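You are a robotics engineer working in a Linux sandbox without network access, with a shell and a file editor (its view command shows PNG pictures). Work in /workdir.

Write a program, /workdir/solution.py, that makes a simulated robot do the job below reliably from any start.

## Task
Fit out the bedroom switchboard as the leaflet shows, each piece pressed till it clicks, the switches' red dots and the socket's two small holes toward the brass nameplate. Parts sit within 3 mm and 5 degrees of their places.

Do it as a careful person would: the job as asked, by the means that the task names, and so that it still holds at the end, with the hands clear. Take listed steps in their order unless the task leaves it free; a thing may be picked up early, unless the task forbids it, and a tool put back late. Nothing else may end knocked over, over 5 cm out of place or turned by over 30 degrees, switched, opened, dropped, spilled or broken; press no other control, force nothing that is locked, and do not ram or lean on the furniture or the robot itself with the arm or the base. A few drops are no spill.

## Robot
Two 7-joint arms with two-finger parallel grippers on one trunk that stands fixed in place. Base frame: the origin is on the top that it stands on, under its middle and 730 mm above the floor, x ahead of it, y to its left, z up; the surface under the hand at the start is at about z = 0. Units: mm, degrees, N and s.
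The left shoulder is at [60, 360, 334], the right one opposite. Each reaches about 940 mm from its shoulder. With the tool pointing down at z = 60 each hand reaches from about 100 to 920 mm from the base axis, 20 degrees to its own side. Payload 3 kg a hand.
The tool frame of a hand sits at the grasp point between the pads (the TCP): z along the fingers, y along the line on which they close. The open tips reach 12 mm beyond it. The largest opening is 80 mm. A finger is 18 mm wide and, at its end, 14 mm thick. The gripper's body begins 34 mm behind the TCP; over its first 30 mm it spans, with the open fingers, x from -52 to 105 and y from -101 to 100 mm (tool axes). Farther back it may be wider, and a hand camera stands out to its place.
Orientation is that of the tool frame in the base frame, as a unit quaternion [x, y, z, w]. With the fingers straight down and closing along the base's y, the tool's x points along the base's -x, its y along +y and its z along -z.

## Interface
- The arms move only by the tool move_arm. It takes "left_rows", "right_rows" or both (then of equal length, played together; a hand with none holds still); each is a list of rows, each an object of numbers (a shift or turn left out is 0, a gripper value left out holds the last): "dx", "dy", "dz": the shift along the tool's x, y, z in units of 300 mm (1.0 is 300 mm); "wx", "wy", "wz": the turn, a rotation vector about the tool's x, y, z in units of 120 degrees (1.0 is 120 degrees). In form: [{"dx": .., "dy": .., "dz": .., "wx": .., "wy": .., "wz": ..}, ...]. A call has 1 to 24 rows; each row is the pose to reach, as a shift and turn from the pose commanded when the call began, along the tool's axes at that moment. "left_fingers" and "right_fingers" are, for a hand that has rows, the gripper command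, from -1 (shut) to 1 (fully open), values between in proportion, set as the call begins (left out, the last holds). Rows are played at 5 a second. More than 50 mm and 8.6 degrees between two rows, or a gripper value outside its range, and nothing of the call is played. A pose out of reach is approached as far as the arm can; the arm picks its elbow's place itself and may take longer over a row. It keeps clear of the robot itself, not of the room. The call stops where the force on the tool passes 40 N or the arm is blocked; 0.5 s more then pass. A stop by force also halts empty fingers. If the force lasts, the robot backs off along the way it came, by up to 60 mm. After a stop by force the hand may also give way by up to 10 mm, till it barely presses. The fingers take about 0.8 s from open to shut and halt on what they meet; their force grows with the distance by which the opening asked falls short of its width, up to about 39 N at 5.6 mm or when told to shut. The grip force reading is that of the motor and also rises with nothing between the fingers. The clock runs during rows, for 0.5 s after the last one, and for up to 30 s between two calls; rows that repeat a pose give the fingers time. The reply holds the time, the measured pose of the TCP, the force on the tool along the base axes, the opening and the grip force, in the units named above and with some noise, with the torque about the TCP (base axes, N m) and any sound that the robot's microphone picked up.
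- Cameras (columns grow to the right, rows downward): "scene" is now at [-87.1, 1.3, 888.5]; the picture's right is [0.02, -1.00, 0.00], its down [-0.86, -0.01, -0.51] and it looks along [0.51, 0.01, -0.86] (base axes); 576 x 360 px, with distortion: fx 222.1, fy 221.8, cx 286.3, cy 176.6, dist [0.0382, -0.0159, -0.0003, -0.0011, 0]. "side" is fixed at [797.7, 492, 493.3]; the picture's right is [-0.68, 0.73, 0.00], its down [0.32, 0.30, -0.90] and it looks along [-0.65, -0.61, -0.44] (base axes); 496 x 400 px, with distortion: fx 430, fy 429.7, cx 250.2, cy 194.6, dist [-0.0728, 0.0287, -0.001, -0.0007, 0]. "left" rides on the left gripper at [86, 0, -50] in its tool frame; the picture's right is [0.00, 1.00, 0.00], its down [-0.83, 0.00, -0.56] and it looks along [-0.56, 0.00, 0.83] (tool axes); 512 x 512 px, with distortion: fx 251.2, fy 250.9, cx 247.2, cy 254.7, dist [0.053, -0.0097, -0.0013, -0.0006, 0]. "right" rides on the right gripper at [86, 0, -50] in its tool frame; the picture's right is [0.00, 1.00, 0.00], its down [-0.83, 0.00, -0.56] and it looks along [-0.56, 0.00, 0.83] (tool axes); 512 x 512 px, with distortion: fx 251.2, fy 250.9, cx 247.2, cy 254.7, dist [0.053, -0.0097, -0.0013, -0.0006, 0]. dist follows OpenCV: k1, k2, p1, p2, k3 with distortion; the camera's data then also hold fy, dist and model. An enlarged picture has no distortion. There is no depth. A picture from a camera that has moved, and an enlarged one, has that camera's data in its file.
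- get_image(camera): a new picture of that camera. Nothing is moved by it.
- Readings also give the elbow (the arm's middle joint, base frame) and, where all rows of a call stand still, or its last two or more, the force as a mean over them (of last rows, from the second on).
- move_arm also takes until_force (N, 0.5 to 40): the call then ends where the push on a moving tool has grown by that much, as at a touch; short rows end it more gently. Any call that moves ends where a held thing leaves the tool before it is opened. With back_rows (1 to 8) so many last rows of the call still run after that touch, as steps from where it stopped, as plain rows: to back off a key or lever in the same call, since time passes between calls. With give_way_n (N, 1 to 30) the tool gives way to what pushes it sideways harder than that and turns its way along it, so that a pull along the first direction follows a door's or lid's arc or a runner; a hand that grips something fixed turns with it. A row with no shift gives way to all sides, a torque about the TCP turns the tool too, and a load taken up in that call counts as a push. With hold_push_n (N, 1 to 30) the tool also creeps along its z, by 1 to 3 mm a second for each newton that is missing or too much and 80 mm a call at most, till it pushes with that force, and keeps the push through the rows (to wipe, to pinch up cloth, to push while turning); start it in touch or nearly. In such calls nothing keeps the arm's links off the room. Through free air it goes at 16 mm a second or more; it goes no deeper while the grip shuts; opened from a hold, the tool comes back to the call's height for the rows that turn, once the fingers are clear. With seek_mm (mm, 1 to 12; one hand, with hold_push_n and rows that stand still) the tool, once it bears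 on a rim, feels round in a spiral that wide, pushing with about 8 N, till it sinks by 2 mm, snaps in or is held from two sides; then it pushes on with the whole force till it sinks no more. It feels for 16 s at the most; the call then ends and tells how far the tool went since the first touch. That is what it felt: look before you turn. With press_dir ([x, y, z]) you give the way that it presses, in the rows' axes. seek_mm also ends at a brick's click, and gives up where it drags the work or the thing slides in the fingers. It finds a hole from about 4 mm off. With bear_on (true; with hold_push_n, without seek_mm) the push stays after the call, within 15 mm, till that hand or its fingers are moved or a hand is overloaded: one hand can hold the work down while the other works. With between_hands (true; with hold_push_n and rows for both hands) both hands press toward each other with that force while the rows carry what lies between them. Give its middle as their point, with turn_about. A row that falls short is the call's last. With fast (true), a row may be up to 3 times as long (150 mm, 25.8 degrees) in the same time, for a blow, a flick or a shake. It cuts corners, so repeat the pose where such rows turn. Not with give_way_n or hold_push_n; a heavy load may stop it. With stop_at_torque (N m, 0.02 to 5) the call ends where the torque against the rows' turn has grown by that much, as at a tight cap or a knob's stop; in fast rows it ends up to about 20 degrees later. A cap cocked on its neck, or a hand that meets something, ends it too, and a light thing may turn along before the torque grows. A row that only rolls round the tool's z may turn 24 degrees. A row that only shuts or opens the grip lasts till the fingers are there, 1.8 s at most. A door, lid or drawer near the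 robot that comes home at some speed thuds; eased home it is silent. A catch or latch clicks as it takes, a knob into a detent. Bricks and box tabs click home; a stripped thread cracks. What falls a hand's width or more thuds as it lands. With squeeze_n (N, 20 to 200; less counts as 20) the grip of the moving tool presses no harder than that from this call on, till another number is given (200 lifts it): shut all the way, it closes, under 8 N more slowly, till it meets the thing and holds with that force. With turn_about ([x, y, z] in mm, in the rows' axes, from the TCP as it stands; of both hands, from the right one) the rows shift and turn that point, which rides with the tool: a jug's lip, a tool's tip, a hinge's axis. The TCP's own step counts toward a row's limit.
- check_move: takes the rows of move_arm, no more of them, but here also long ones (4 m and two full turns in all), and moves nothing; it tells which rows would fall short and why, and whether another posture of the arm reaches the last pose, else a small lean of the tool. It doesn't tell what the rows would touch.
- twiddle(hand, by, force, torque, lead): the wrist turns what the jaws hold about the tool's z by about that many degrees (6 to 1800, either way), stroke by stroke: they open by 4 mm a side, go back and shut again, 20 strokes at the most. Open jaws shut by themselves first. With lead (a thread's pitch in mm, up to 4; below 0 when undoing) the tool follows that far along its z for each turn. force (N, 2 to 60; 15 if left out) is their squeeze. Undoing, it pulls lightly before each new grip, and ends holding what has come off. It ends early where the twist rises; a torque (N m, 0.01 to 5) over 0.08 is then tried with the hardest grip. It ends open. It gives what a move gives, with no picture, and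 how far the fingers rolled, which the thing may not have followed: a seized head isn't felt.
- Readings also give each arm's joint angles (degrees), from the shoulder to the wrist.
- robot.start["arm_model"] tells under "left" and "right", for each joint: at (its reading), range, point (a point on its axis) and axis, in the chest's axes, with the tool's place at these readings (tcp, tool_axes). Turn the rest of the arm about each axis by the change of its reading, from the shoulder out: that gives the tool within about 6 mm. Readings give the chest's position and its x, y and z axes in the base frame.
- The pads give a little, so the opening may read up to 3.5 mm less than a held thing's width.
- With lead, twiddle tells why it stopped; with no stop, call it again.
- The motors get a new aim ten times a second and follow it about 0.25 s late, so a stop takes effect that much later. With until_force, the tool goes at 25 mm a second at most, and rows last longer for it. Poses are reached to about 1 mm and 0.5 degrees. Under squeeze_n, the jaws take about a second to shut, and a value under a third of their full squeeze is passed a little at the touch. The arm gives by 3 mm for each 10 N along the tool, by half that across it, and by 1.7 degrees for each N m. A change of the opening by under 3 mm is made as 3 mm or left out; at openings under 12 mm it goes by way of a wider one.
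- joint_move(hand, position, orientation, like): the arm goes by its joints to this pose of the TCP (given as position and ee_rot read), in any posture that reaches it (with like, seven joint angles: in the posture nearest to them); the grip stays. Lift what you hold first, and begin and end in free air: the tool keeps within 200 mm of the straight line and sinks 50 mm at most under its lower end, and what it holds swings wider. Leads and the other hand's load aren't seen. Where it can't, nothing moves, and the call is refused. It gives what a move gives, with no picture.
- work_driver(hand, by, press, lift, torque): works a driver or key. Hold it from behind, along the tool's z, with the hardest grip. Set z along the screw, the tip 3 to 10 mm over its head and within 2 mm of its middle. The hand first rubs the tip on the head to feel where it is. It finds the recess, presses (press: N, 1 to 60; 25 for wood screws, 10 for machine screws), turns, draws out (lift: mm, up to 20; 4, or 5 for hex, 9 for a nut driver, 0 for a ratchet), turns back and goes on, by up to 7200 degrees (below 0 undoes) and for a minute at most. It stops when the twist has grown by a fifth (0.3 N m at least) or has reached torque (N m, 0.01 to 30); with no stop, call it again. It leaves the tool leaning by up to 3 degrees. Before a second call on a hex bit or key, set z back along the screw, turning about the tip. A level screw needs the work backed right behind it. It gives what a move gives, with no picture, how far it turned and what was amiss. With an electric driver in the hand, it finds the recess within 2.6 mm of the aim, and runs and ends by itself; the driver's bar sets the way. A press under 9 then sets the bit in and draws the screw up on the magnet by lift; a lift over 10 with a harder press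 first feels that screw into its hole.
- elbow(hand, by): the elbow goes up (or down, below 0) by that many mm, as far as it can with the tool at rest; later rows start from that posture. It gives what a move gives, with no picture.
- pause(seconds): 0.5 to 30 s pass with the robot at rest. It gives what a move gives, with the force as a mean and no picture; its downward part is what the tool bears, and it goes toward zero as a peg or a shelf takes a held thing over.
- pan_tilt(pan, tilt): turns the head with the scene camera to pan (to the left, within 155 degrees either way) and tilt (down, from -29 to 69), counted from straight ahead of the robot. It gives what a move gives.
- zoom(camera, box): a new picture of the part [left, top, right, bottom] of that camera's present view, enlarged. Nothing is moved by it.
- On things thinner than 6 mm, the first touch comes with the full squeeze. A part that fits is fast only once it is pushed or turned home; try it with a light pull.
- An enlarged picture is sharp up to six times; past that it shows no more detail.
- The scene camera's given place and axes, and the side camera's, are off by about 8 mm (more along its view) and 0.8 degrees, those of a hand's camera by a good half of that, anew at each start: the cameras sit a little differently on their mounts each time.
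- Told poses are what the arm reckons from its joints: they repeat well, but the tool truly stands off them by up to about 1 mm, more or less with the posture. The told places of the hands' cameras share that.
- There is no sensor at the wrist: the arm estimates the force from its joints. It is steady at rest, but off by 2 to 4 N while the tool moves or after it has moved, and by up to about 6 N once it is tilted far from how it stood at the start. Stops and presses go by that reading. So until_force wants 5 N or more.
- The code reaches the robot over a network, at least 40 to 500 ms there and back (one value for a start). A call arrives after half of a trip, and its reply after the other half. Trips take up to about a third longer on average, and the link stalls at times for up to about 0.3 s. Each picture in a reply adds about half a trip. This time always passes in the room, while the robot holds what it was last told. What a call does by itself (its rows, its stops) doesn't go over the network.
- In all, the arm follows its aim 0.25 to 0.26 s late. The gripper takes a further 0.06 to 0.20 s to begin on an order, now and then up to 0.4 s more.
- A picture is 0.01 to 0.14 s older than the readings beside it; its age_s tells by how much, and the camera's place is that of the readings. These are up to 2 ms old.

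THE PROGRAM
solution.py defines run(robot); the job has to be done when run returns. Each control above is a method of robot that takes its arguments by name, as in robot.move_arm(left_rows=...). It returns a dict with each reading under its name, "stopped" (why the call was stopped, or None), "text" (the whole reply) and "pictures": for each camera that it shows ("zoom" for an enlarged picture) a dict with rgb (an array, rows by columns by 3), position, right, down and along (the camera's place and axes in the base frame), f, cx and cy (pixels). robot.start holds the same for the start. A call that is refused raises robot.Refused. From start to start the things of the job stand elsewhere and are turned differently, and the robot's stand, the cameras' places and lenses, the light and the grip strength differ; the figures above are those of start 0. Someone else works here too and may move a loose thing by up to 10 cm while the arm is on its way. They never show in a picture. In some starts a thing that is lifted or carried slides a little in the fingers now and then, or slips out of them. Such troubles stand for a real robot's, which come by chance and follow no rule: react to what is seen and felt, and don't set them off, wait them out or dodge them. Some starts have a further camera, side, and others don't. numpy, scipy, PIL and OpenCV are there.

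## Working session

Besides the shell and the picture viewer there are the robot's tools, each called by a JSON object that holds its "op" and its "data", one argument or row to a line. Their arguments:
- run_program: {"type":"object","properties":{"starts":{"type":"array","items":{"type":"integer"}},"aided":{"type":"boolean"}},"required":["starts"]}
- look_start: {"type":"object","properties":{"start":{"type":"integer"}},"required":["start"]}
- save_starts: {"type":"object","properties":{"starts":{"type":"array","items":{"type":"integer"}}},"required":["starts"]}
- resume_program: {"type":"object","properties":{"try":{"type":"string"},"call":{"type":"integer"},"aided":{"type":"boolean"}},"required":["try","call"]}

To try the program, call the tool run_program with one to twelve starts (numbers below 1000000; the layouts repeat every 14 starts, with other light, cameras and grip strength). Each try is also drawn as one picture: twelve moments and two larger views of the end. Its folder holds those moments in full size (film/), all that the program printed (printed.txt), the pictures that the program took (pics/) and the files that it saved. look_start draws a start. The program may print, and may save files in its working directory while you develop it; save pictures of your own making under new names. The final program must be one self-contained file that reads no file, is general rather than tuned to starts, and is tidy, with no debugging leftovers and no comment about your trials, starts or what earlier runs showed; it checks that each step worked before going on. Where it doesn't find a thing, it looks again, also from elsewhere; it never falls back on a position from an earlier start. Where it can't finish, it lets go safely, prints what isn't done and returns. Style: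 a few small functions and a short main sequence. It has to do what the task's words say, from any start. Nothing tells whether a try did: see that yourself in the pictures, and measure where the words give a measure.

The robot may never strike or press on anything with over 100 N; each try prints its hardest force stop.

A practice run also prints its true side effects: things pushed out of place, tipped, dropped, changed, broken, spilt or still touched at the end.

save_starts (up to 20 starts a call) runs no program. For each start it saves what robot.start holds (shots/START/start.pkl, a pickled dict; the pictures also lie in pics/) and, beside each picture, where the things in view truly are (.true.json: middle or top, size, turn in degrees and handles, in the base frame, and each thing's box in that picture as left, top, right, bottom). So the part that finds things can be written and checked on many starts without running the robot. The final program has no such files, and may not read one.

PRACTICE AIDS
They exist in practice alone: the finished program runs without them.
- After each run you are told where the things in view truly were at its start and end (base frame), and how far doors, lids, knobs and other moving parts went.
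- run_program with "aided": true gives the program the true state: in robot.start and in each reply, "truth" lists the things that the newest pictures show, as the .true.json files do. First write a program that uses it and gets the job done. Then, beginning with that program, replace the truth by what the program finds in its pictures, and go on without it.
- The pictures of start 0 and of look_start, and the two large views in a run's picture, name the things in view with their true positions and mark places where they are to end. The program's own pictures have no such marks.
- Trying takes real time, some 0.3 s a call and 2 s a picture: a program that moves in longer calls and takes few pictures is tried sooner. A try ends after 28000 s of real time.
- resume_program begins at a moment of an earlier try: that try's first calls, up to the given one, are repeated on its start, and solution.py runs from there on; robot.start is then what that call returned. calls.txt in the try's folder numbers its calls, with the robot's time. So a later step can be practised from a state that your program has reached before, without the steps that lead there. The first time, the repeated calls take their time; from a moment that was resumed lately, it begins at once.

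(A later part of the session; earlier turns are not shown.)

View /workdir/pics/all_scene.png

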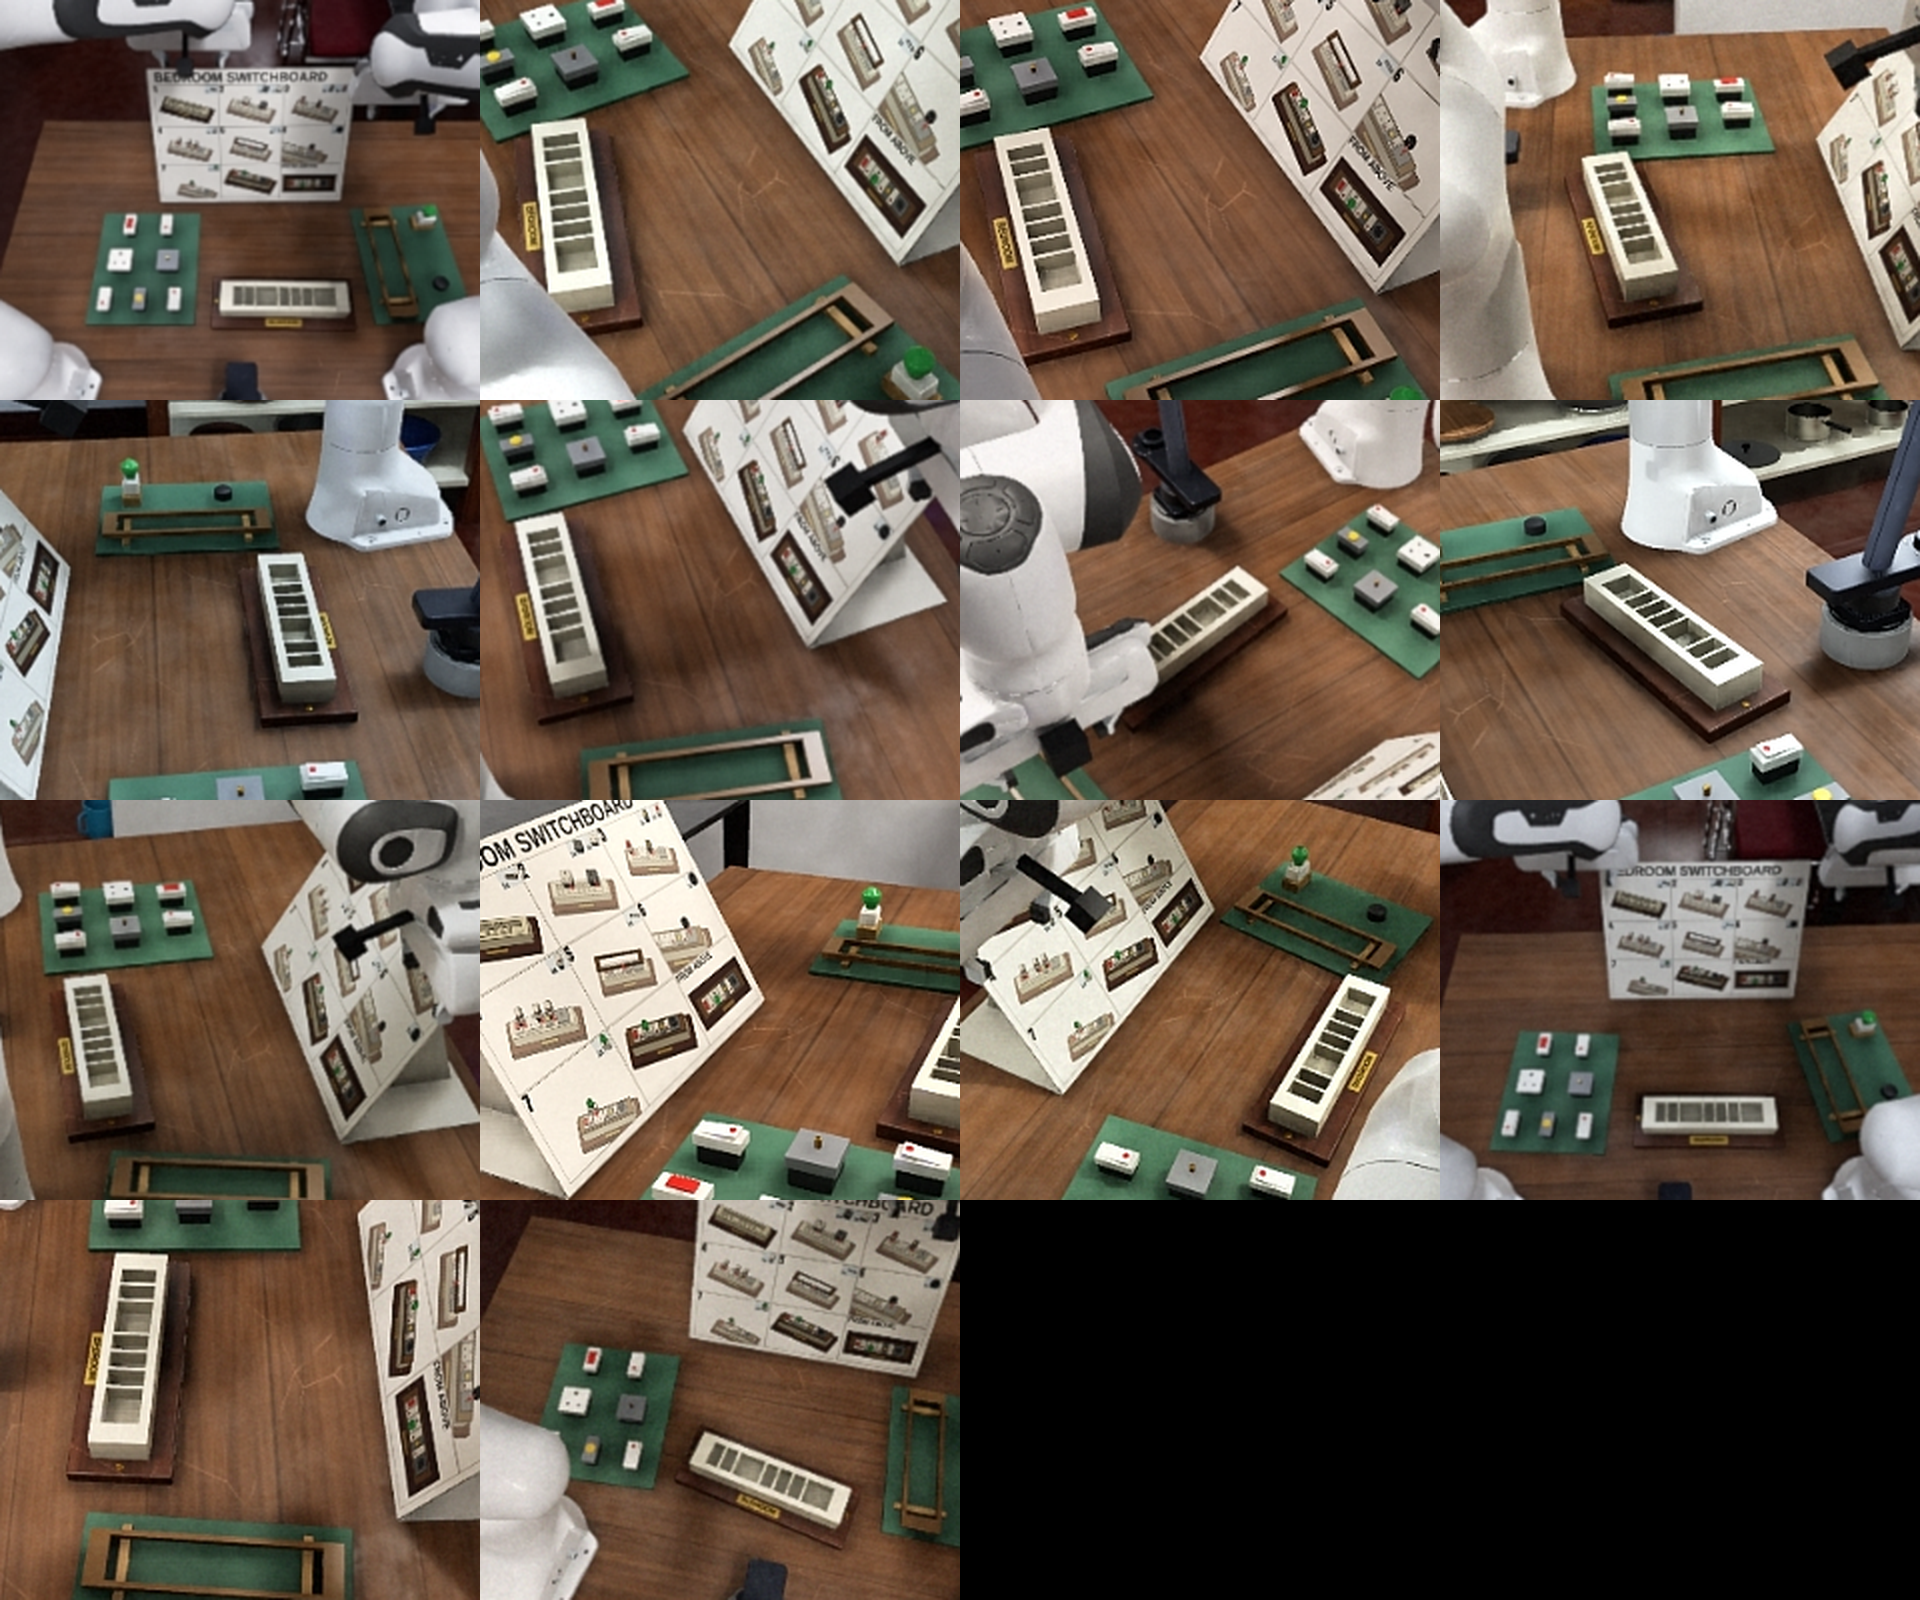

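```bash
cd /workdir; python3 -c "
import pickle,json,glob,numpy as np
np.set_printoptions(precision=2,suppress=True)
for i in range(14):
    d=pickle.load(open(f'shots/{i}/start.pkl','rb'))
    print('==',i,'L',d['left_position'],d['left_ee_rot'],'R',d['right_position'],d['right_ee_rot'],d.get('head pan, tilt'),d['chest position'],d['chest axes'][0])
    for c,p in d['pictures'].items(): print('  ',c,p['rgb'].shape,p['position'],p['along'],p['f'],p['cx'],p['cy'],p.get('model'),p.get('dist'))
    T={}
    for f in glob.glob(f'shots/{i}/pics/*.true.json'):
        for t in json.load(open(f))['things']: T[(t['name'],tuple(t['centre']))]=t
    print('   ', '; '.join(f\"{k[0]} {t['centre']} {t['yaw']}\" for k,t in sorted(T.items())))
"
```

```text
== 0 L [536.4, 87.7, 351.6] [0.0, 1.0, 0.0, 0.0] R [466.9, -281.3, 296.6] [-0.001, 1.0, 0.0, -0.002] [1.0, 59.2] [-0.0, -0.1, 334.0] [1.0, -0.0002, 0.0]
   scene (360, 576, 3) [-87.1   1.3 888.5] [ 0.51  0.01 -0.86] 222.1 286.3 176.6 radial [ 0.04 -0.02 -0.   -0.    0.  ]
   right (512, 512, 3) [ 381.6 -281.8  347.5] [ 0.56  0.   -0.83] 251.2 247.2 254.7 radial [ 0.05 -0.01 -0.   -0.    0.  ]
   left (512, 512, 3) [450.7  88.  402.5] [ 0.56  0.   -0.83] 251.2 247.2 254.7 radial [ 0.05 -0.01 -0.   -0.    0.  ]
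   side (400, 496, 3) [797.7 492.  493.3] [-0.65 -0.61 -0.44] 430.0 250.2 194.6 radial [-0.07  0.03 -0.   -0.    0.  ]
    bell module [210.0, 205.0, 26.0] -90.0; cover board [309.0, -359.0, 13.0] -86.0; cover frame [306.0, -314.0, 21.0] 4.0; empty switchboard [210.0, -84.0, 26.0] -91.0; fan knob [253.0, -414.0, 17.0] -86.0; indicator module [380.0, 245.0, 26.0] -90.0; module board [295.0, 205.0, 4.0] -90.0; night light [398.0, -403.0, 45.0] -86.0; regulator module [295.0, 155.0, 29.0] -90.0; socket module [295.0, 255.0, 24.0] -90.0; switch module [210.0, 135.0, 27.0] 90.0; switch module [210.0, 275.0, 27.0] -90.0; switch module [380.0, 165.0, 27.0] -90.0; switchboard leaflet [557.0, -19.0, 133.0] -89.0
== 1 L [559.0, 354.9, 358.3] [0.001, 1.0, 0.0, 0.0] R [521.2, -183.8, 344.3] [0.001, 1.0, 0.0, 0.0] None [-0.2, -0.0, 334.1] [1.0, -0.0002, 0.0]
   scene (360, 576, 3) [  57.7 -690.1  759.5] [ 0.3   0.64 -0.71] 480.4 286.3 176.6 radial [ 0.04 -0.02 -0.   -0.    0.  ]
   right (512, 512, 3) [ 435.8 -182.8  394.6] [ 0.56 -0.   -0.83] 251.2 247.2 254.7 radial [ 0.05 -0.01 -0.   -0.    0.  ]
   left (512, 512, 3) [472.6 355.8 409.1] [ 0.56 -0.   -0.83] 251.2 247.2 254.7 radial [ 0.05 -0.01 -0.   -0.    0.  ]
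   side (400, 496, 3) [246.9 926.4 336.3] [ 0.17 -0.95 -0.24] 506.4 250.2 194.6 radial [-0.07  0.03 -0.   -0.    0.  ]
    bell module [207.0, 304.0, 26.0] -85.0; cover board [326.0, -283.0, 13.0] -79.0; cover frame [317.0, -238.0, 21.0] 11.0; empty switchboard [209.0, 20.0, 26.0] -103.0; fan knob [277.0, -343.0, 17.0] -79.0; indicator module [373.0, 359.0, 26.0] -85.0; module board [292.0, 312.0, 4.0] -85.0; night light [419.0, -315.0, 45.0] -79.0; regulator module [296.0, 262.0, 29.0] -85.0; socket module [287.0, 362.0, 24.0] -85.0; switch module [201.0, 374.0, 27.0] -85.0; switch module [213.0, 235.0, 27.0] 95.0; switch module [380.0, 279.0, 27.0] -85.0; switchboard leaflet [596.0, 38.0, 133.0] -91.0
== 2 L [475.6, 295.8, 318.2] [0.0, 1.0, 0.0, 0.0] R [503.0, -143.1, 310.1] [0.0, 1.0, 0.0, 0.0] None [-0.1, 0.1, 334.2] [1.0, 0.0, 0.0]
   scene (360, 576, 3) [  65.2 -636.1  752.9] [ 0.29  0.62 -0.73] 469.4 286.3 176.6 radial [ 0.04 -0.02 -0.   -0.    0.  ]
   right (512, 512, 3) [ 416.9 -143.6  360.5] [ 0.56  0.   -0.83] 251.2 247.2 254.7 radial [ 0.05 -0.01 -0.   -0.    0.  ]
   left (512, 512, 3) [389.8 295.9 369. ] [ 0.56  0.   -0.83] 251.2 247.2 254.7 radial [ 0.05 -0.01 -0.   -0.    0.  ]
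   side (400, 496, 3) [  597.6 -1062.3   640.9] [-0.28  0.86 -0.43] 506.4 250.2 194.6 radial [-0.07  0.03 -0.   -0.    0.  ]
    bell module [207.0, 305.0, 26.0] -92.0; cover board [337.0, -277.0, 13.0] -93.0; cover frame [340.0, -232.0, 21.0] -3.0; empty switchboard [220.0, 18.0, 26.0] -99.0; fan knob [275.0, -323.0, 17.0] -93.0; indicator module [378.0, 339.0, 26.0] -92.0; module board [292.0, 302.0, 4.0] -92.0; night light [419.0, -332.0, 45.0] -93.0; regulator module [290.0, 252.0, 29.0] -92.0; socket module [294.0, 352.0, 24.0] -92.0; switch module [205.0, 235.0, 27.0] 88.0; switch module [209.0, 375.0, 27.0] -92.0; switch module [375.0, 259.0, 27.0] -92.0; switchboard leaflet [595.0, 21.0, 133.0] -91.0
== 3 L [676.5, 169.6, 294.6] [0.002, 1.0, 0.001, 0.0] R [470.1, -304.4, 287.3] [0.001, 1.0, 0.0, 0.001] None [0.0, 0.1, 334.1] [1.0, -0.0002, 0.0]
   scene (360, 576, 3) [ 201.3 -860.7  645.7] [ 0.07  0.8  -0.6 ] 403.8 286.3 176.6 radial [ 0.04 -0.02 -0.   -0.    0.  ]
   right (512, 512, 3) [ 384.4 -303.8  337.8] [ 0.56  0.   -0.83] 251.2 247.2 254.7 radial [ 0.05 -0.01 -0.   -0.    0.  ]
   left (512, 512, 3) [589.9 170.3 345.3] [ 0.56  0.   -0.83] 251.2 247.2 254.7 radial [ 0.05 -0.01 -0.   -0.    0.  ]
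   side (400, 496, 3) [  41.1  -45.4 1058. ] [ 0.18 -0.02 -0.98] 444.8 250.2 194.6 radial [-0.07  0.03 -0.   -0.    0.  ]
    bell module [205.0, 210.0, 26.0] -89.0; cover board [321.0, -380.0, 13.0] -82.0; cover frame [315.0, -336.0, 21.0] 8.0; empty switchboard [202.0, -78.0, 26.0] -79.0; fan knob [269.0, -438.0, 17.0] -82.0; indicator module [374.0, 255.0, 26.0] -89.0; night light [413.0, -418.0, 45.0] -82.0; regulator module [291.0, 163.0, 29.0] -89.0; socket module [289.0, 263.0, 24.0] -89.0; switch module [203.0, 280.0, 27.0] -89.0; switch module [207.0, 140.0, 27.0] 91.0; switch module [376.0, 175.0, 27.0] -89.0; switchboard leaflet [584.0, -76.0, 133.0] -90.0
== 4 L [511.1, 140.6, 346.8] [0.0, 1.0, 0.0, 0.0] R [576.4, -363.5, 267.0] [0.0, 1.0, 0.0, 0.001] None [0.0, -0.1, 334.1] [1.0, -0.0002, 0.0]
   scene (360, 576, 3) [344.1 687.6 645.5] [-0.08 -0.78 -0.62] 396.0 286.3 176.6 radial [ 0.04 -0.02 -0.   -0.    0.  ]
   right (512, 512, 3) [ 490.4 -362.7  317.3] [ 0.56  0.   -0.83] 251.2 247.2 254.7 radial [ 0.05 -0.01 -0.   -0.    0.  ]
   left (512, 512, 3) [424.5 141.  397.5] [ 0.56  0.   -0.83] 251.2 247.2 254.7 radial [ 0.05 -0.01 -0.   -0.    0.  ]
   side (400, 496, 3) [  -8.5  108.2 1013.5] [ 0.29 -0.15 -0.95] 314.6 250.2 194.6 radial [-0.07  0.03 -0.   -0.    0.  ]
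    bell module [211.0, 245.0, 26.0] -90.0; cover board [317.0, -385.0, 13.0] -92.0; cover frame [318.0, -340.0, 21.0] -2.0; empty switchboard [202.0, -70.0, 26.0] -91.0; fan knob [255.0, -433.0, 17.0] -92.0; indicator module [381.0, 284.0, 26.0] -90.0; module board [296.0, 244.0, 4.0] -90.0; night light [400.0, -438.0, 45.0] -92.0; regulator module [296.0, 194.0, 29.0] -90.0; socket module [296.0, 294.0, 24.0] -90.0; switch module [211.0, 175.0, 27.0] 90.0; switch module [211.0, 315.0, 27.0] -90.0; switch module [381.0, 204.0, 27.0] -90.0; switchboard leaflet [590.0, -52.0, 133.0] -91.0
== 5 L [556.4, 59.5, 351.4] [0.001, 1.0, 0.0, 0.001] R [520.6, -338.6, 326.1] [0.0, 1.0, 0.0, -0.001] None [0.1, -0.0, 334.1] [1.0, -0.0002, 0.0]
   scene (360, 576, 3) [ 210.8 -702.1  807.3] [ 0.18  0.57 -0.8 ] 408.9 286.3 176.6 radial [ 0.04 -0.02 -0.   -0.    0.  ]
   right (512, 512, 3) [ 433.4 -338.4  376.7] [ 0.56 -0.   -0.83] 251.2 247.2 254.7 radial [ 0.05 -0.01 -0.   -0.    0.  ]
   left (512, 512, 3) [469.8  59.1 401.9] [ 0.56 -0.   -0.83] 251.2 247.2 254.7 radial [ 0.05 -0.01 -0.   -0.    0.  ]
   side (400, 496, 3) [-118.9   71.3 1334.8] [ 0.25 -0.09 -0.96] 506.4 250.2 194.6 radial [-0.07  0.03 -0.   -0.    0.  ]
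    bell module [200.0, 200.0, 26.0] -86.0; cover board [310.0, -395.0, 13.0] -98.0; cover frame [316.0, -351.0, 21.0] -8.0; empty switchboard [207.0, -88.0, 26.0] -90.0; fan knob [243.0, -436.0, 17.0] -98.0; indicator module [367.0, 252.0, 26.0] -86.0; night light [386.0, -457.0, 45.0] -98.0; regulator module [288.0, 156.0, 29.0] -86.0; socket module [281.0, 256.0, 24.0] -86.0; switch module [195.0, 270.0, 27.0] -86.0; switch module [205.0, 130.0, 27.0] 94.0; switch module [373.0, 172.0, 27.0] -86.0; switchboard leaflet [554.0, -4.0, 133.0] -85.0
== 6 L [593.8, 15.6, 293.3] [0.0, 1.0, 0.0, -0.001] R [406.7, -385.6, 255.3] [-0.001, 1.0, -0.001, -0.001] None [-0.0, 0.1, 333.9] [1.0, 0.0, 0.0]
   scene (360, 576, 3) [ 751.9 -453.9  848. ] [-0.53  0.34 -0.78] 381.0 286.3 176.6 radial [ 0.04 -0.02 -0.   -0.    0.  ]
   right (512, 512, 3) [ 320.4 -386.3  306.1] [ 0.56  0.   -0.83] 251.2 247.2 254.7 radial [ 0.05 -0.01 -0.   -0.    0.  ]
   left (512, 512, 3) [508.9  15.3 344.2] [ 0.56  0.   -0.83] 251.2 247.2 254.7 radial [ 0.05 -0.01 -0.   -0.    0.  ]
   side (400, 496, 3) [  49.2 -951.4  377.1] [ 0.36  0.88 -0.32] 461.6 250.2 194.6 radial [-0.07  0.03 -0.   -0.    0.  ]
    bell module [204.0, 174.0, 26.0] -81.0; cover board [305.0, -440.0, 13.0] -82.0; cover frame [299.0, -395.0, 21.0] 8.0; empty switchboard [217.0, -129.0, 26.0] -80.0; fan knob [253.0, -498.0, 17.0] -82.0; indicator module [365.0, 240.0, 26.0] -81.0; night light [396.0, -477.0, 45.0] -82.0; regulator module [295.0, 138.0, 29.0] -81.0; socket module [280.0, 236.0, 24.0] -81.0; switch module [193.0, 243.0, 27.0] -81.0; switch module [215.0, 105.0, 27.0] 99.0; switch module [378.0, 161.0, 27.0] -81.0; switchboard leaflet [585.0, -205.0, 133.0] -87.0
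== 7 L [592.2, 100.0, 289.3] [0.0, 1.0, 0.0, 0.0] R [448.2, -369.8, 272.6] [0.0, 1.0, 0.0, 0.0] None [0.1, 0.0, 333.9] [1.0, 0.0, 0.0]
   scene (360, 576, 3) [567.1 625.4 600.1] [-0.39 -0.73 -0.57] 432.0 286.3 176.6 radial [ 0.04 -0.02 -0.   -0.    0.  ]
   right (512, 512, 3) [ 361.1 -369.4  323.3] [ 0.56  0.   -0.83] 251.2 247.2 254.7 radial [ 0.05 -0.01 -0.   -0.    0.  ]
   left (512, 512, 3) [505.9  99.4 339.9] [ 0.56  0.   -0.83] 251.2 247.2 254.7 radial [ 0.05 -0.01 -0.   -0.    0.  ]
   side (400, 496, 3) [  58.9   19.8 1027. ] [ 0.16 -0.06 -0.98] 375.0 250.2 194.6 radial [-0.07  0.03 -0.   -0.    0.  ]
    bell module [210.0, 205.0, 26.0] -90.0; cover board [306.0, -377.0, 13.0] -95.0; cover frame [310.0, -332.0, 21.0] -5.0; empty switchboard [209.0, -86.0, 26.0] -81.0; fan knob [242.0, -421.0, 17.0] -95.0; indicator module [380.0, 245.0, 26.0] -90.0; module board [295.0, 205.0, 4.0] -90.0; night light [386.0, -435.0, 45.0] -95.0; regulator module [295.0, 155.0, 29.0] -90.0; socket module [295.0, 255.0, 24.0] -90.0; switch module [210.0, 135.0, 27.0] 90.0; switch module [210.0, 275.0, 27.0] -90.0; switch module [380.0, 165.0, 27.0] -90.0; switchboard leaflet [584.0, -112.0, 133.0] -89.0
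== 8 L [609.5, 144.8, 283.7] [0.0, 1.0, 0.0, 0.0] R [558.9, -312.6, 271.4] [0.0, 1.0, 0.001, -0.001] None [-0.0, -0.0, 334.1] [1.0, 0.0, 0.0]
   scene (360, 576, 3) [  172.7 -1070.5   932. ] [ 0.17  0.74 -0.65] 488.5 286.3 176.6 radial [ 0.04 -0.02 -0.   -0.    0.  ]
   right (512, 512, 3) [ 473.1 -312.   322.1] [ 0.56  0.   -0.83] 251.2 247.2 254.7 radial [ 0.05 -0.01 -0.   -0.    0.  ]
   left (512, 512, 3) [522.8 145.1 334.3] [ 0.56  0.   -0.83] 251.2 247.2 254.7 radial [ 0.05 -0.01 -0.   -0.    0.  ]
   side (400, 496, 3) [  49.2 -117.5 1056.7] [ 0.2   0.08 -0.98] 412.3 250.2 194.6 radial [-0.07  0.03 -0.   -0.    0.  ]
    bell module [202.0, 237.0, 26.0] -91.0; cover board [318.0, -376.0, 13.0] -105.0; cover frame [329.0, -332.0, 21.0] -15.0; empty switchboard [214.0, -74.0, 26.0] -89.0; fan knob [247.0, -409.0, 17.0] -105.0; indicator module [373.0, 272.0, 26.0] -91.0; module board [287.0, 234.0, 4.0] -91.0; night light [387.0, -445.0, 45.0] -105.0; regulator module [286.0, 184.0, 29.0] -91.0; socket module [288.0, 284.0, 24.0] -91.0; switch module [200.0, 167.0, 27.0] 89.0; switch module [204.0, 306.0, 27.0] -91.0; switch module [371.0, 192.0, 27.0] -91.0; switchboard leaflet [590.0, -77.0, 133.0] -90.0
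== 9 L [654.4, 159.2, 324.0] [0.0, 1.0, 0.0, 0.0] R [510.9, -420.0, 262.7] [0.0, 1.0, 0.0, 0.0] None [-0.0, 0.0, 334.0] [1.0, 0.0, 0.0]
   scene (360, 576, 3) [132.4 754.5 485.5] [ 0.35 -0.82 -0.45] 431.3 286.3 176.6 radial [ 0.04 -0.02 -0.   -0.    0.  ]
   right (512, 512, 3) [ 425.7 -419.6  313.3] [ 0.56  0.   -0.83] 251.2 247.2 254.7 radial [ 0.05 -0.01 -0.   -0.    0.  ]
   left (512, 512, 3) [567.9 159.7 375.3] [ 0.56  0.   -0.83] 251.2 247.2 254.7 radial [ 0.05 -0.01 -0.   -0.    0.  ]
   side (400, 496, 3) [ 480.8 -938.8  366.3] [-0.26  0.93 -0.28] 506.4 250.2 194.6 radial [-0.07  0.03 -0.   -0.    0.  ]
    bell module [210.0, 205.0, 26.0] -90.0; cover board [301.0, -371.0, 13.0] -88.0; cover frame [299.0, -326.0, 21.0] 2.0; empty switchboard [201.0, -74.0, 26.0] -93.0; fan knob [243.0, -423.0, 17.0] -88.0; indicator module [380.0, 245.0, 26.0] -90.0; night light [388.0, -418.0, 45.0] -88.0; regulator module [295.0, 155.0, 29.0] -90.0; socket module [295.0, 255.0, 24.0] -90.0; switch module [210.0, 135.0, 27.0] 90.0; switch module [210.0, 275.0, 27.0] -90.0; switch module [380.0, 165.0, 27.0] -90.0; switchboard leaflet [566.0, 40.0, 133.0] -94.0
== 10 L [478.2, 224.4, 293.6] [0.0, 1.0, 0.001, 0.0] R [524.1, -196.3, 272.3] [0.0, 1.0, 0.0, 0.0] None [-0.1, -0.1, 333.9] [1.0, 0.0, 0.0]
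   scene (360, 576, 3) [ 74.7 629.2 742.6] [ 0.31 -0.62 -0.72] 379.1 286.3 176.6 radial [ 0.04 -0.02 -0.   -0.    0.  ]
   right (512, 512, 3) [ 437.7 -197.   322.8] [ 0.56  0.   -0.83] 251.2 247.2 254.7 radial [ 0.05 -0.01 -0.   -0.    0.  ]
   left (512, 512, 3) [392.6 224.  344.5] [ 0.56  0.   -0.83] 251.2 247.2 254.7 radial [ 0.05 -0.01 -0.   -0.    0.  ]
   side (400, 496, 3) [ 240.4 -811.1  529.7] [ 0.15  0.85 -0.5 ] 455.7 250.2 194.6 radial [-0.07  0.03 -0.   -0.    0.  ]
    bell module [199.0, 262.0, 26.0] -82.0; cover board [327.0, -299.0, 13.0] -98.0; cover frame [334.0, -254.0, 21.0] -8.0; empty switchboard [216.0, -18.0, 26.0] -91.0; fan knob [260.0, -339.0, 17.0] -98.0; indicator module [362.0, 324.0, 26.0] -82.0; module board [283.0, 273.0, 4.0] -82.0; night light [404.0, -361.0, 45.0] -98.0; regulator module [289.0, 223.0, 29.0] -82.0; socket module [276.0, 323.0, 24.0] -82.0; switch module [189.0, 331.0, 27.0] -82.0; switch module [208.0, 192.0, 27.0] 98.0; switch module [372.0, 244.0, 27.0] -82.0; switchboard leaflet [590.0, -30.0, 133.0] -90.0
== 11 L [549.6, 148.4, 318.5] [-0.001, 1.0, 0.0, 0.0] R [564.8, -381.4, 254.3] [0.0, 1.0, 0.0, 0.0] [-1.4, 58.6] [-0.0, 0.1, 333.8] [1.0, 0.0, 0.0]
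   scene (360, 576, 3) [-86.3  -1.8 889.3] [ 0.52 -0.01 -0.85] 233.2 286.3 176.6 radial [ 0.04 -0.02 -0.   -0.    0.  ]
   right (512, 512, 3) [ 478.  -381.4  305. ] [ 0.56  0.   -0.83] 251.2 247.2 254.7 radial [ 0.05 -0.01 -0.   -0.    0.  ]
   left (512, 512, 3) [462.8 147.6 369.2] [ 0.56  0.   -0.83] 251.2 247.2 254.7 radial [ 0.05 -0.01 -0.   -0.    0.  ]
   side (400, 496, 3) [  355.  -1278.    414.1] [ 0.02  0.97 -0.24] 506.4 250.2 194.6 radial [-0.07  0.03 -0.   -0.    0.  ]
    bell module [200.0, 238.0, 26.0] -94.0; cover board [306.0, -376.0, 13.0] -81.0; cover frame [299.0, -332.0, 21.0] 9.0; empty switchboard [208.0, -68.0, 26.0] -92.0; fan knob [255.0, -435.0, 17.0] -81.0; indicator module [373.0, 265.0, 26.0] -94.0; module board [285.0, 231.0, 4.0] -94.0; night light [398.0, -412.0, 45.0] -81.0; regulator module [281.0, 182.0, 29.0] -94.0; socket module [289.0, 281.0, 24.0] -94.0; switch module [195.0, 168.0, 27.0] 86.0; switch module [206.0, 308.0, 27.0] -94.0; switch module [367.0, 185.0, 27.0] -94.0; switchboard leaflet [594.0, -75.0, 133.0] -91.0
== 12 L [580.1, 276.5, 306.1] [-0.001, 1.0, 0.0, -0.001] R [513.7, -99.2, 339.2] [0.0, 1.0, 0.0, 0.0] None [-0.1, -0.0, 334.0] [1.0, -0.0002, 0.0]
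   scene (360, 576, 3) [ 317.4 -557.1  844.3] [ 0.02  0.54 -0.84] 450.4 286.3 176.6 radial [ 0.04 -0.02 -0.   -0.    0.  ]
   right (512, 512, 3) [427.4 -98.5 389.7] [ 0.56 -0.   -0.83] 251.2 247.2 254.7 radial [ 0.05 -0.01 -0.   -0.    0.  ]
   left (512, 512, 3) [493.1 276.4 356.8] [ 0.56  0.   -0.83] 251.2 247.2 254.7 radial [ 0.05 -0.01 -0.   -0.    0.  ]
   side (400, 496, 3) [  69.9 -817.2  343.1] [ 0.34  0.9  -0.28] 506.4 250.2 194.6 radial [-0.07  0.03 -0.   -0.    0.  ]
    bell module [208.0, 300.0, 26.0] -92.0; cover board [299.0, -274.0, 13.0] -96.0; cover frame [304.0, -230.0, 21.0] -6.0; empty switchboard [220.0, 17.0, 26.0] -95.0; fan knob [234.0, -318.0, 17.0] -96.0; indicator module [379.0, 335.0, 26.0] -92.0; module board [293.0, 298.0, 4.0] -92.0; night light [379.0, -333.0, 45.0] -96.0; regulator module [292.0, 248.0, 29.0] -92.0; socket module [294.0, 348.0, 24.0] -92.0; switch module [206.0, 230.0, 27.0] 88.0; switch module [210.0, 370.0, 27.0] -92.0; switch module [377.0, 255.0, 27.0] -92.0; switchboard leaflet [589.0, 28.0, 133.0] -91.0
== 13 L [531.4, 373.9, 297.3] [0.0, 1.0, 0.0, 0.0] R [504.0, -120.4, 348.6] [0.0, 1.0, 0.0, 0.0] [12.5, 63.8] [-0.0, 0.2, 334.0] [1.0, 0.0, 0.0]
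   scene (360, 576, 3) [-94.8  14.4 882.8] [ 0.43  0.1  -0.9 ] 280.4 286.3 176.6 radial [ 0.04 -0.02 -0.   -0.    0.  ]
   right (512, 512, 3) [ 418.5 -120.9  399.2] [ 0.56 -0.   -0.83] 251.2 247.2 254.7 radial [ 0.05 -0.01 -0.   -0.    0.  ]
   left (512, 512, 3) [445.5 374.3 347.9] [ 0.56 -0.   -0.83] 251.2 247.2 254.7 radial [ 0.05 -0.01 -0.   -0.    0.  ]
   side (400, 496, 3) [ 537.2 -752.6  517.5] [-0.34  0.82 -0.47] 466.5 250.2 194.6 radial [-0.07  0.03 -0.   -0.    0.  ]
    bell module [206.0, 316.0, 26.0] -86.0; cover board [313.0, -268.0, 13.0] -89.0; cover frame [313.0, -223.0, 21.0] 1.0; empty switchboard [216.0, 21.0, 26.0] -101.0; fan knob [254.0, -318.0, 17.0] -89.0; indicator module [373.0, 368.0, 26.0] -86.0; module board [291.0, 322.0, 4.0] -86.0; night light [399.0, -317.0, 45.0] -89.0; regulator module [294.0, 272.0, 29.0] -86.0; socket module [287.0, 372.0, 24.0] -86.0; switch module [201.0, 386.0, 27.0] -86.0; switch module [211.0, 246.0, 27.0] 94.0; switch module [378.0, 288.0, 27.0] -86.0; switchboard leaflet [570.0, 6.0, 133.0] -90.0
```

{"op": "look_start", "data": {
  "start": 9
}}

```text
time: 0.0
left_position: [654.4, 159.2, 324.0]
left_ee_rot: [0.0, 1.0, 0.0, 0.0]
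left_contact_force: [0.0, 0.0, 0.0]
left_moment: [0.0, 0.0, 0.0]
left_width: 80.0
left_finger_force: 0.1
left_joint angles: [13.4, 14.1, 5.8, 101.2, -1.6, 64.7, 19.7]
left_elbow: [210.9, 316.0, 620.0]
right_position: [510.9, -420.0, 262.7]
right_ee_rot: [0.0, 1.0, 0.0, 0.0]
right_contact_force: [0.0, 0.0, 0.0]
right_moment: [0.0, 0.0, 0.0]
right_width: 80.0
right_finger_force: 0.1
right_joint angles: [-8.5, -10.5, 0.9, 141.6, 0.2, 49.0, -7.8]
right_elbow: [82.9, -362.0, 660.0]
chest position: [-0.0, 0.0, 334.0]
chest axes: [[1.0, 0.0, 0.0], [0.0, 1.0, 0.0], [0.0, 0.0, 1.0]]
pictures: runs/002_start9/pics/000_scene.png, runs/002_start9/pics/000_right.png, runs/002_start9/pics/000_left.png, runs/002_start9/pics/000_side.png
```

View /workdir/runs/002_start9/pics/000_scene.png

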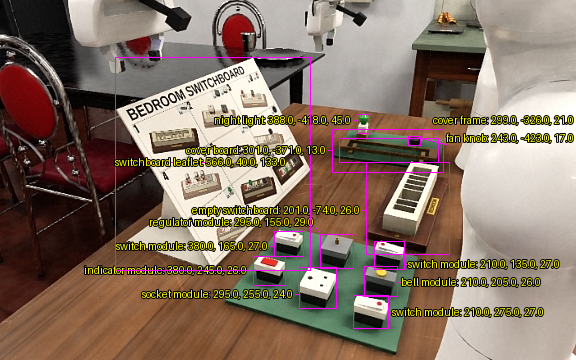

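```bash
cd /workdir; python3 -c "
from PIL import Image
ims=[Image.open(f'shots/{i}/pics/000_side.png') for i in range(14)]
W=Image.new('RGB',(496*4,400*4))
for i,m in enumerate(ims): W.paste(m,(496*(i%4),400*(i//4)))
W.save('pics/all_side.png')
"
```

```text
(no output)
```

View /workdir/pics/all_side.png

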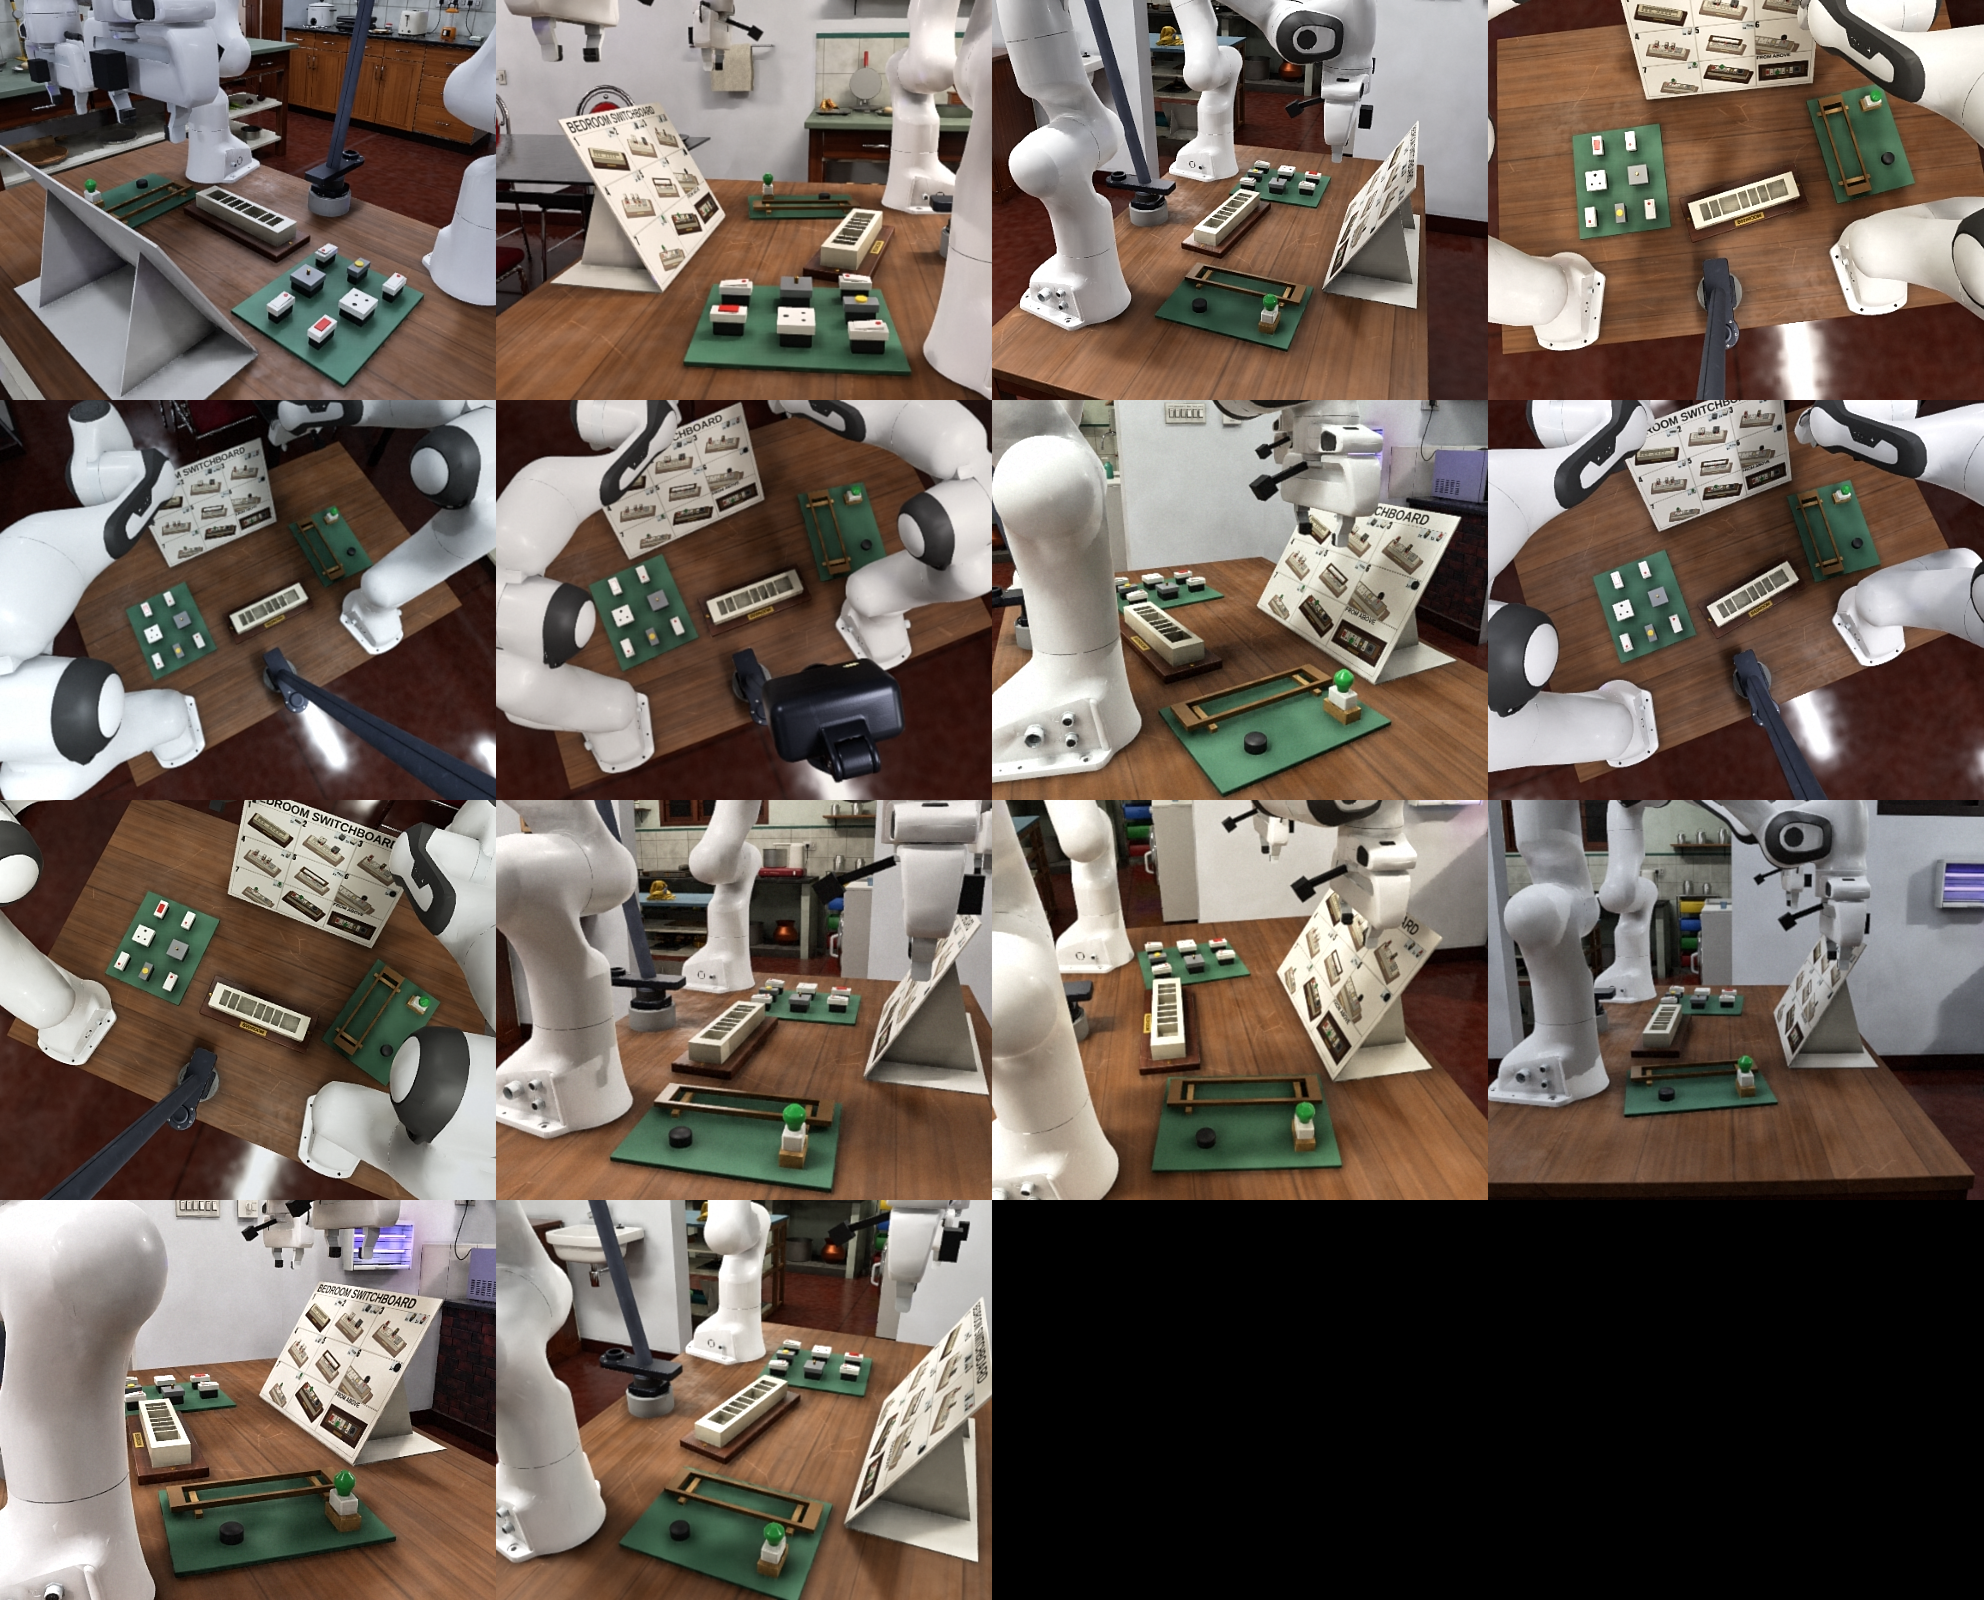

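```bash
cd /workdir; mkdir -p dev; cat > dev/base.py <<'EOF'
import numpy as np, cv2, pickle
from scipy.spatial.transform import Rotation as Rot
np.set_printoptions(precision=2, suppress=True, linewidth=200)
DOWN = Rot.from_quat([0, 1, 0, 0])
def ori(yaw, pitch=0.0):
    return Rot.from_euler('z', yaw, degrees=True) * DOWN * Rot.from_euler('y', pitch, degrees=True)
class Arm:
    def __init__(s, robot, side):
        s.robot, s.side = robot, side
        s.read(robot.start)
    def read(s, r):
        s.r = r
        s.p = np.array(r[s.side + '_position'], float); s.R = Rot.from_quat(r[s.side + '_ee_rot'])
        s.F = np.array(r[s.side + '_contact_force']); s.w = r[s.side + '_width']
    def go(s, p=None, R=None, step=45, hold=0, fingers=None, **kw):
        p = s.p if p is None else np.array(p, float); R = s.R if R is None else R
        d = s.R.inv().apply(p - s.p); w = (s.R.inv() * R).as_rotvec(degrees=True)
        n = max(1, int(np.ceil(max(np.linalg.norm(d) / step, np.linalg.norm(w) / 8))))
        if n + hold > 24:
            s.go(s.p + (p - s.p) / 2, s.R * Rot.from_rotvec(w / 2, degrees=True), step=step, fingers=fingers)
            return s.go(p, R, step, hold, fingers, **kw)
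        rows = [dict(zip(('dx','dy','dz','wx','wy','wz'), map(float, np.r_[d * t / 300, w * t / 120]))) for t in list(np.arange(1, n + 1) / n) + [1] * hold]
        kw[s.side + '_rows'] = rows
        if fingers is not None: kw[s.side + '_fingers'] = fingers
        r = s.robot.move_arm(**kw); s.read(r)
        print(s.side, 't', r['time'], 'aim', p, 'err', s.p - p, 'rot', (R.inv() * s.R).as_rotvec(degrees=True), 'F', s.F, 'w', s.w, r['stopped'], list(r['pictures']))
        return r
EOF
cat dev/base.py > solution.py; cat >> solution.py <<'EOF'
def run(robot):
    L, R = Arm(robot, 'left'), Arm(robot, 'right')
    r = L.go([440, 100, 330], ori(0)); print(r['text'])
    r = L.go([420, -19, 260], ori(0, -15)); 
    r = robot.zoom(camera='left', box=[0, 0, 512, 512]); print(r['text']); print({k:(v if k!='rgb' else v.shape) for k,v in r['pictures']['zoom'].items()})
    for y in (0,170,340):
        for x in (60,200,340):
            robot.zoom(camera='left', box=[x, y, x+170, y+170])
    L.go([300, 205, 200], ori(0))
    L.go([250, 205, 140], ori(0))
    robot.zoom(camera='left', box=[100, 50, 400, 350])
    L.go([210, 275, 90], ori(0))
    robot.zoom(camera='left', box=[150, 150, 350, 350])
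    L.go([210, -84, 140], ori(0))
    robot.zoom(camera='left', box=[100, 50, 400, 350])
    L.go([210, -84, 90], ori(0))
    robot.zoom(camera='left', box=[150, 150, 350, 350])
    L.go([300, 250, 250], ori(0))
    R.go([306, -350, 200], ori(0))
    robot.zoom(camera='right', box=[100, 50, 400, 350])
    R.go([390, -403, 120], ori(0))
    robot.zoom(camera='right', box=[150, 150, 350, 350])
    R.go([253, -414, 90], ori(0))
    robot.zoom(camera='right', box=[150, 120, 350, 320])
    R.go([306, -350, 200], ori(0))
EOF
```

```text
(no output)
```

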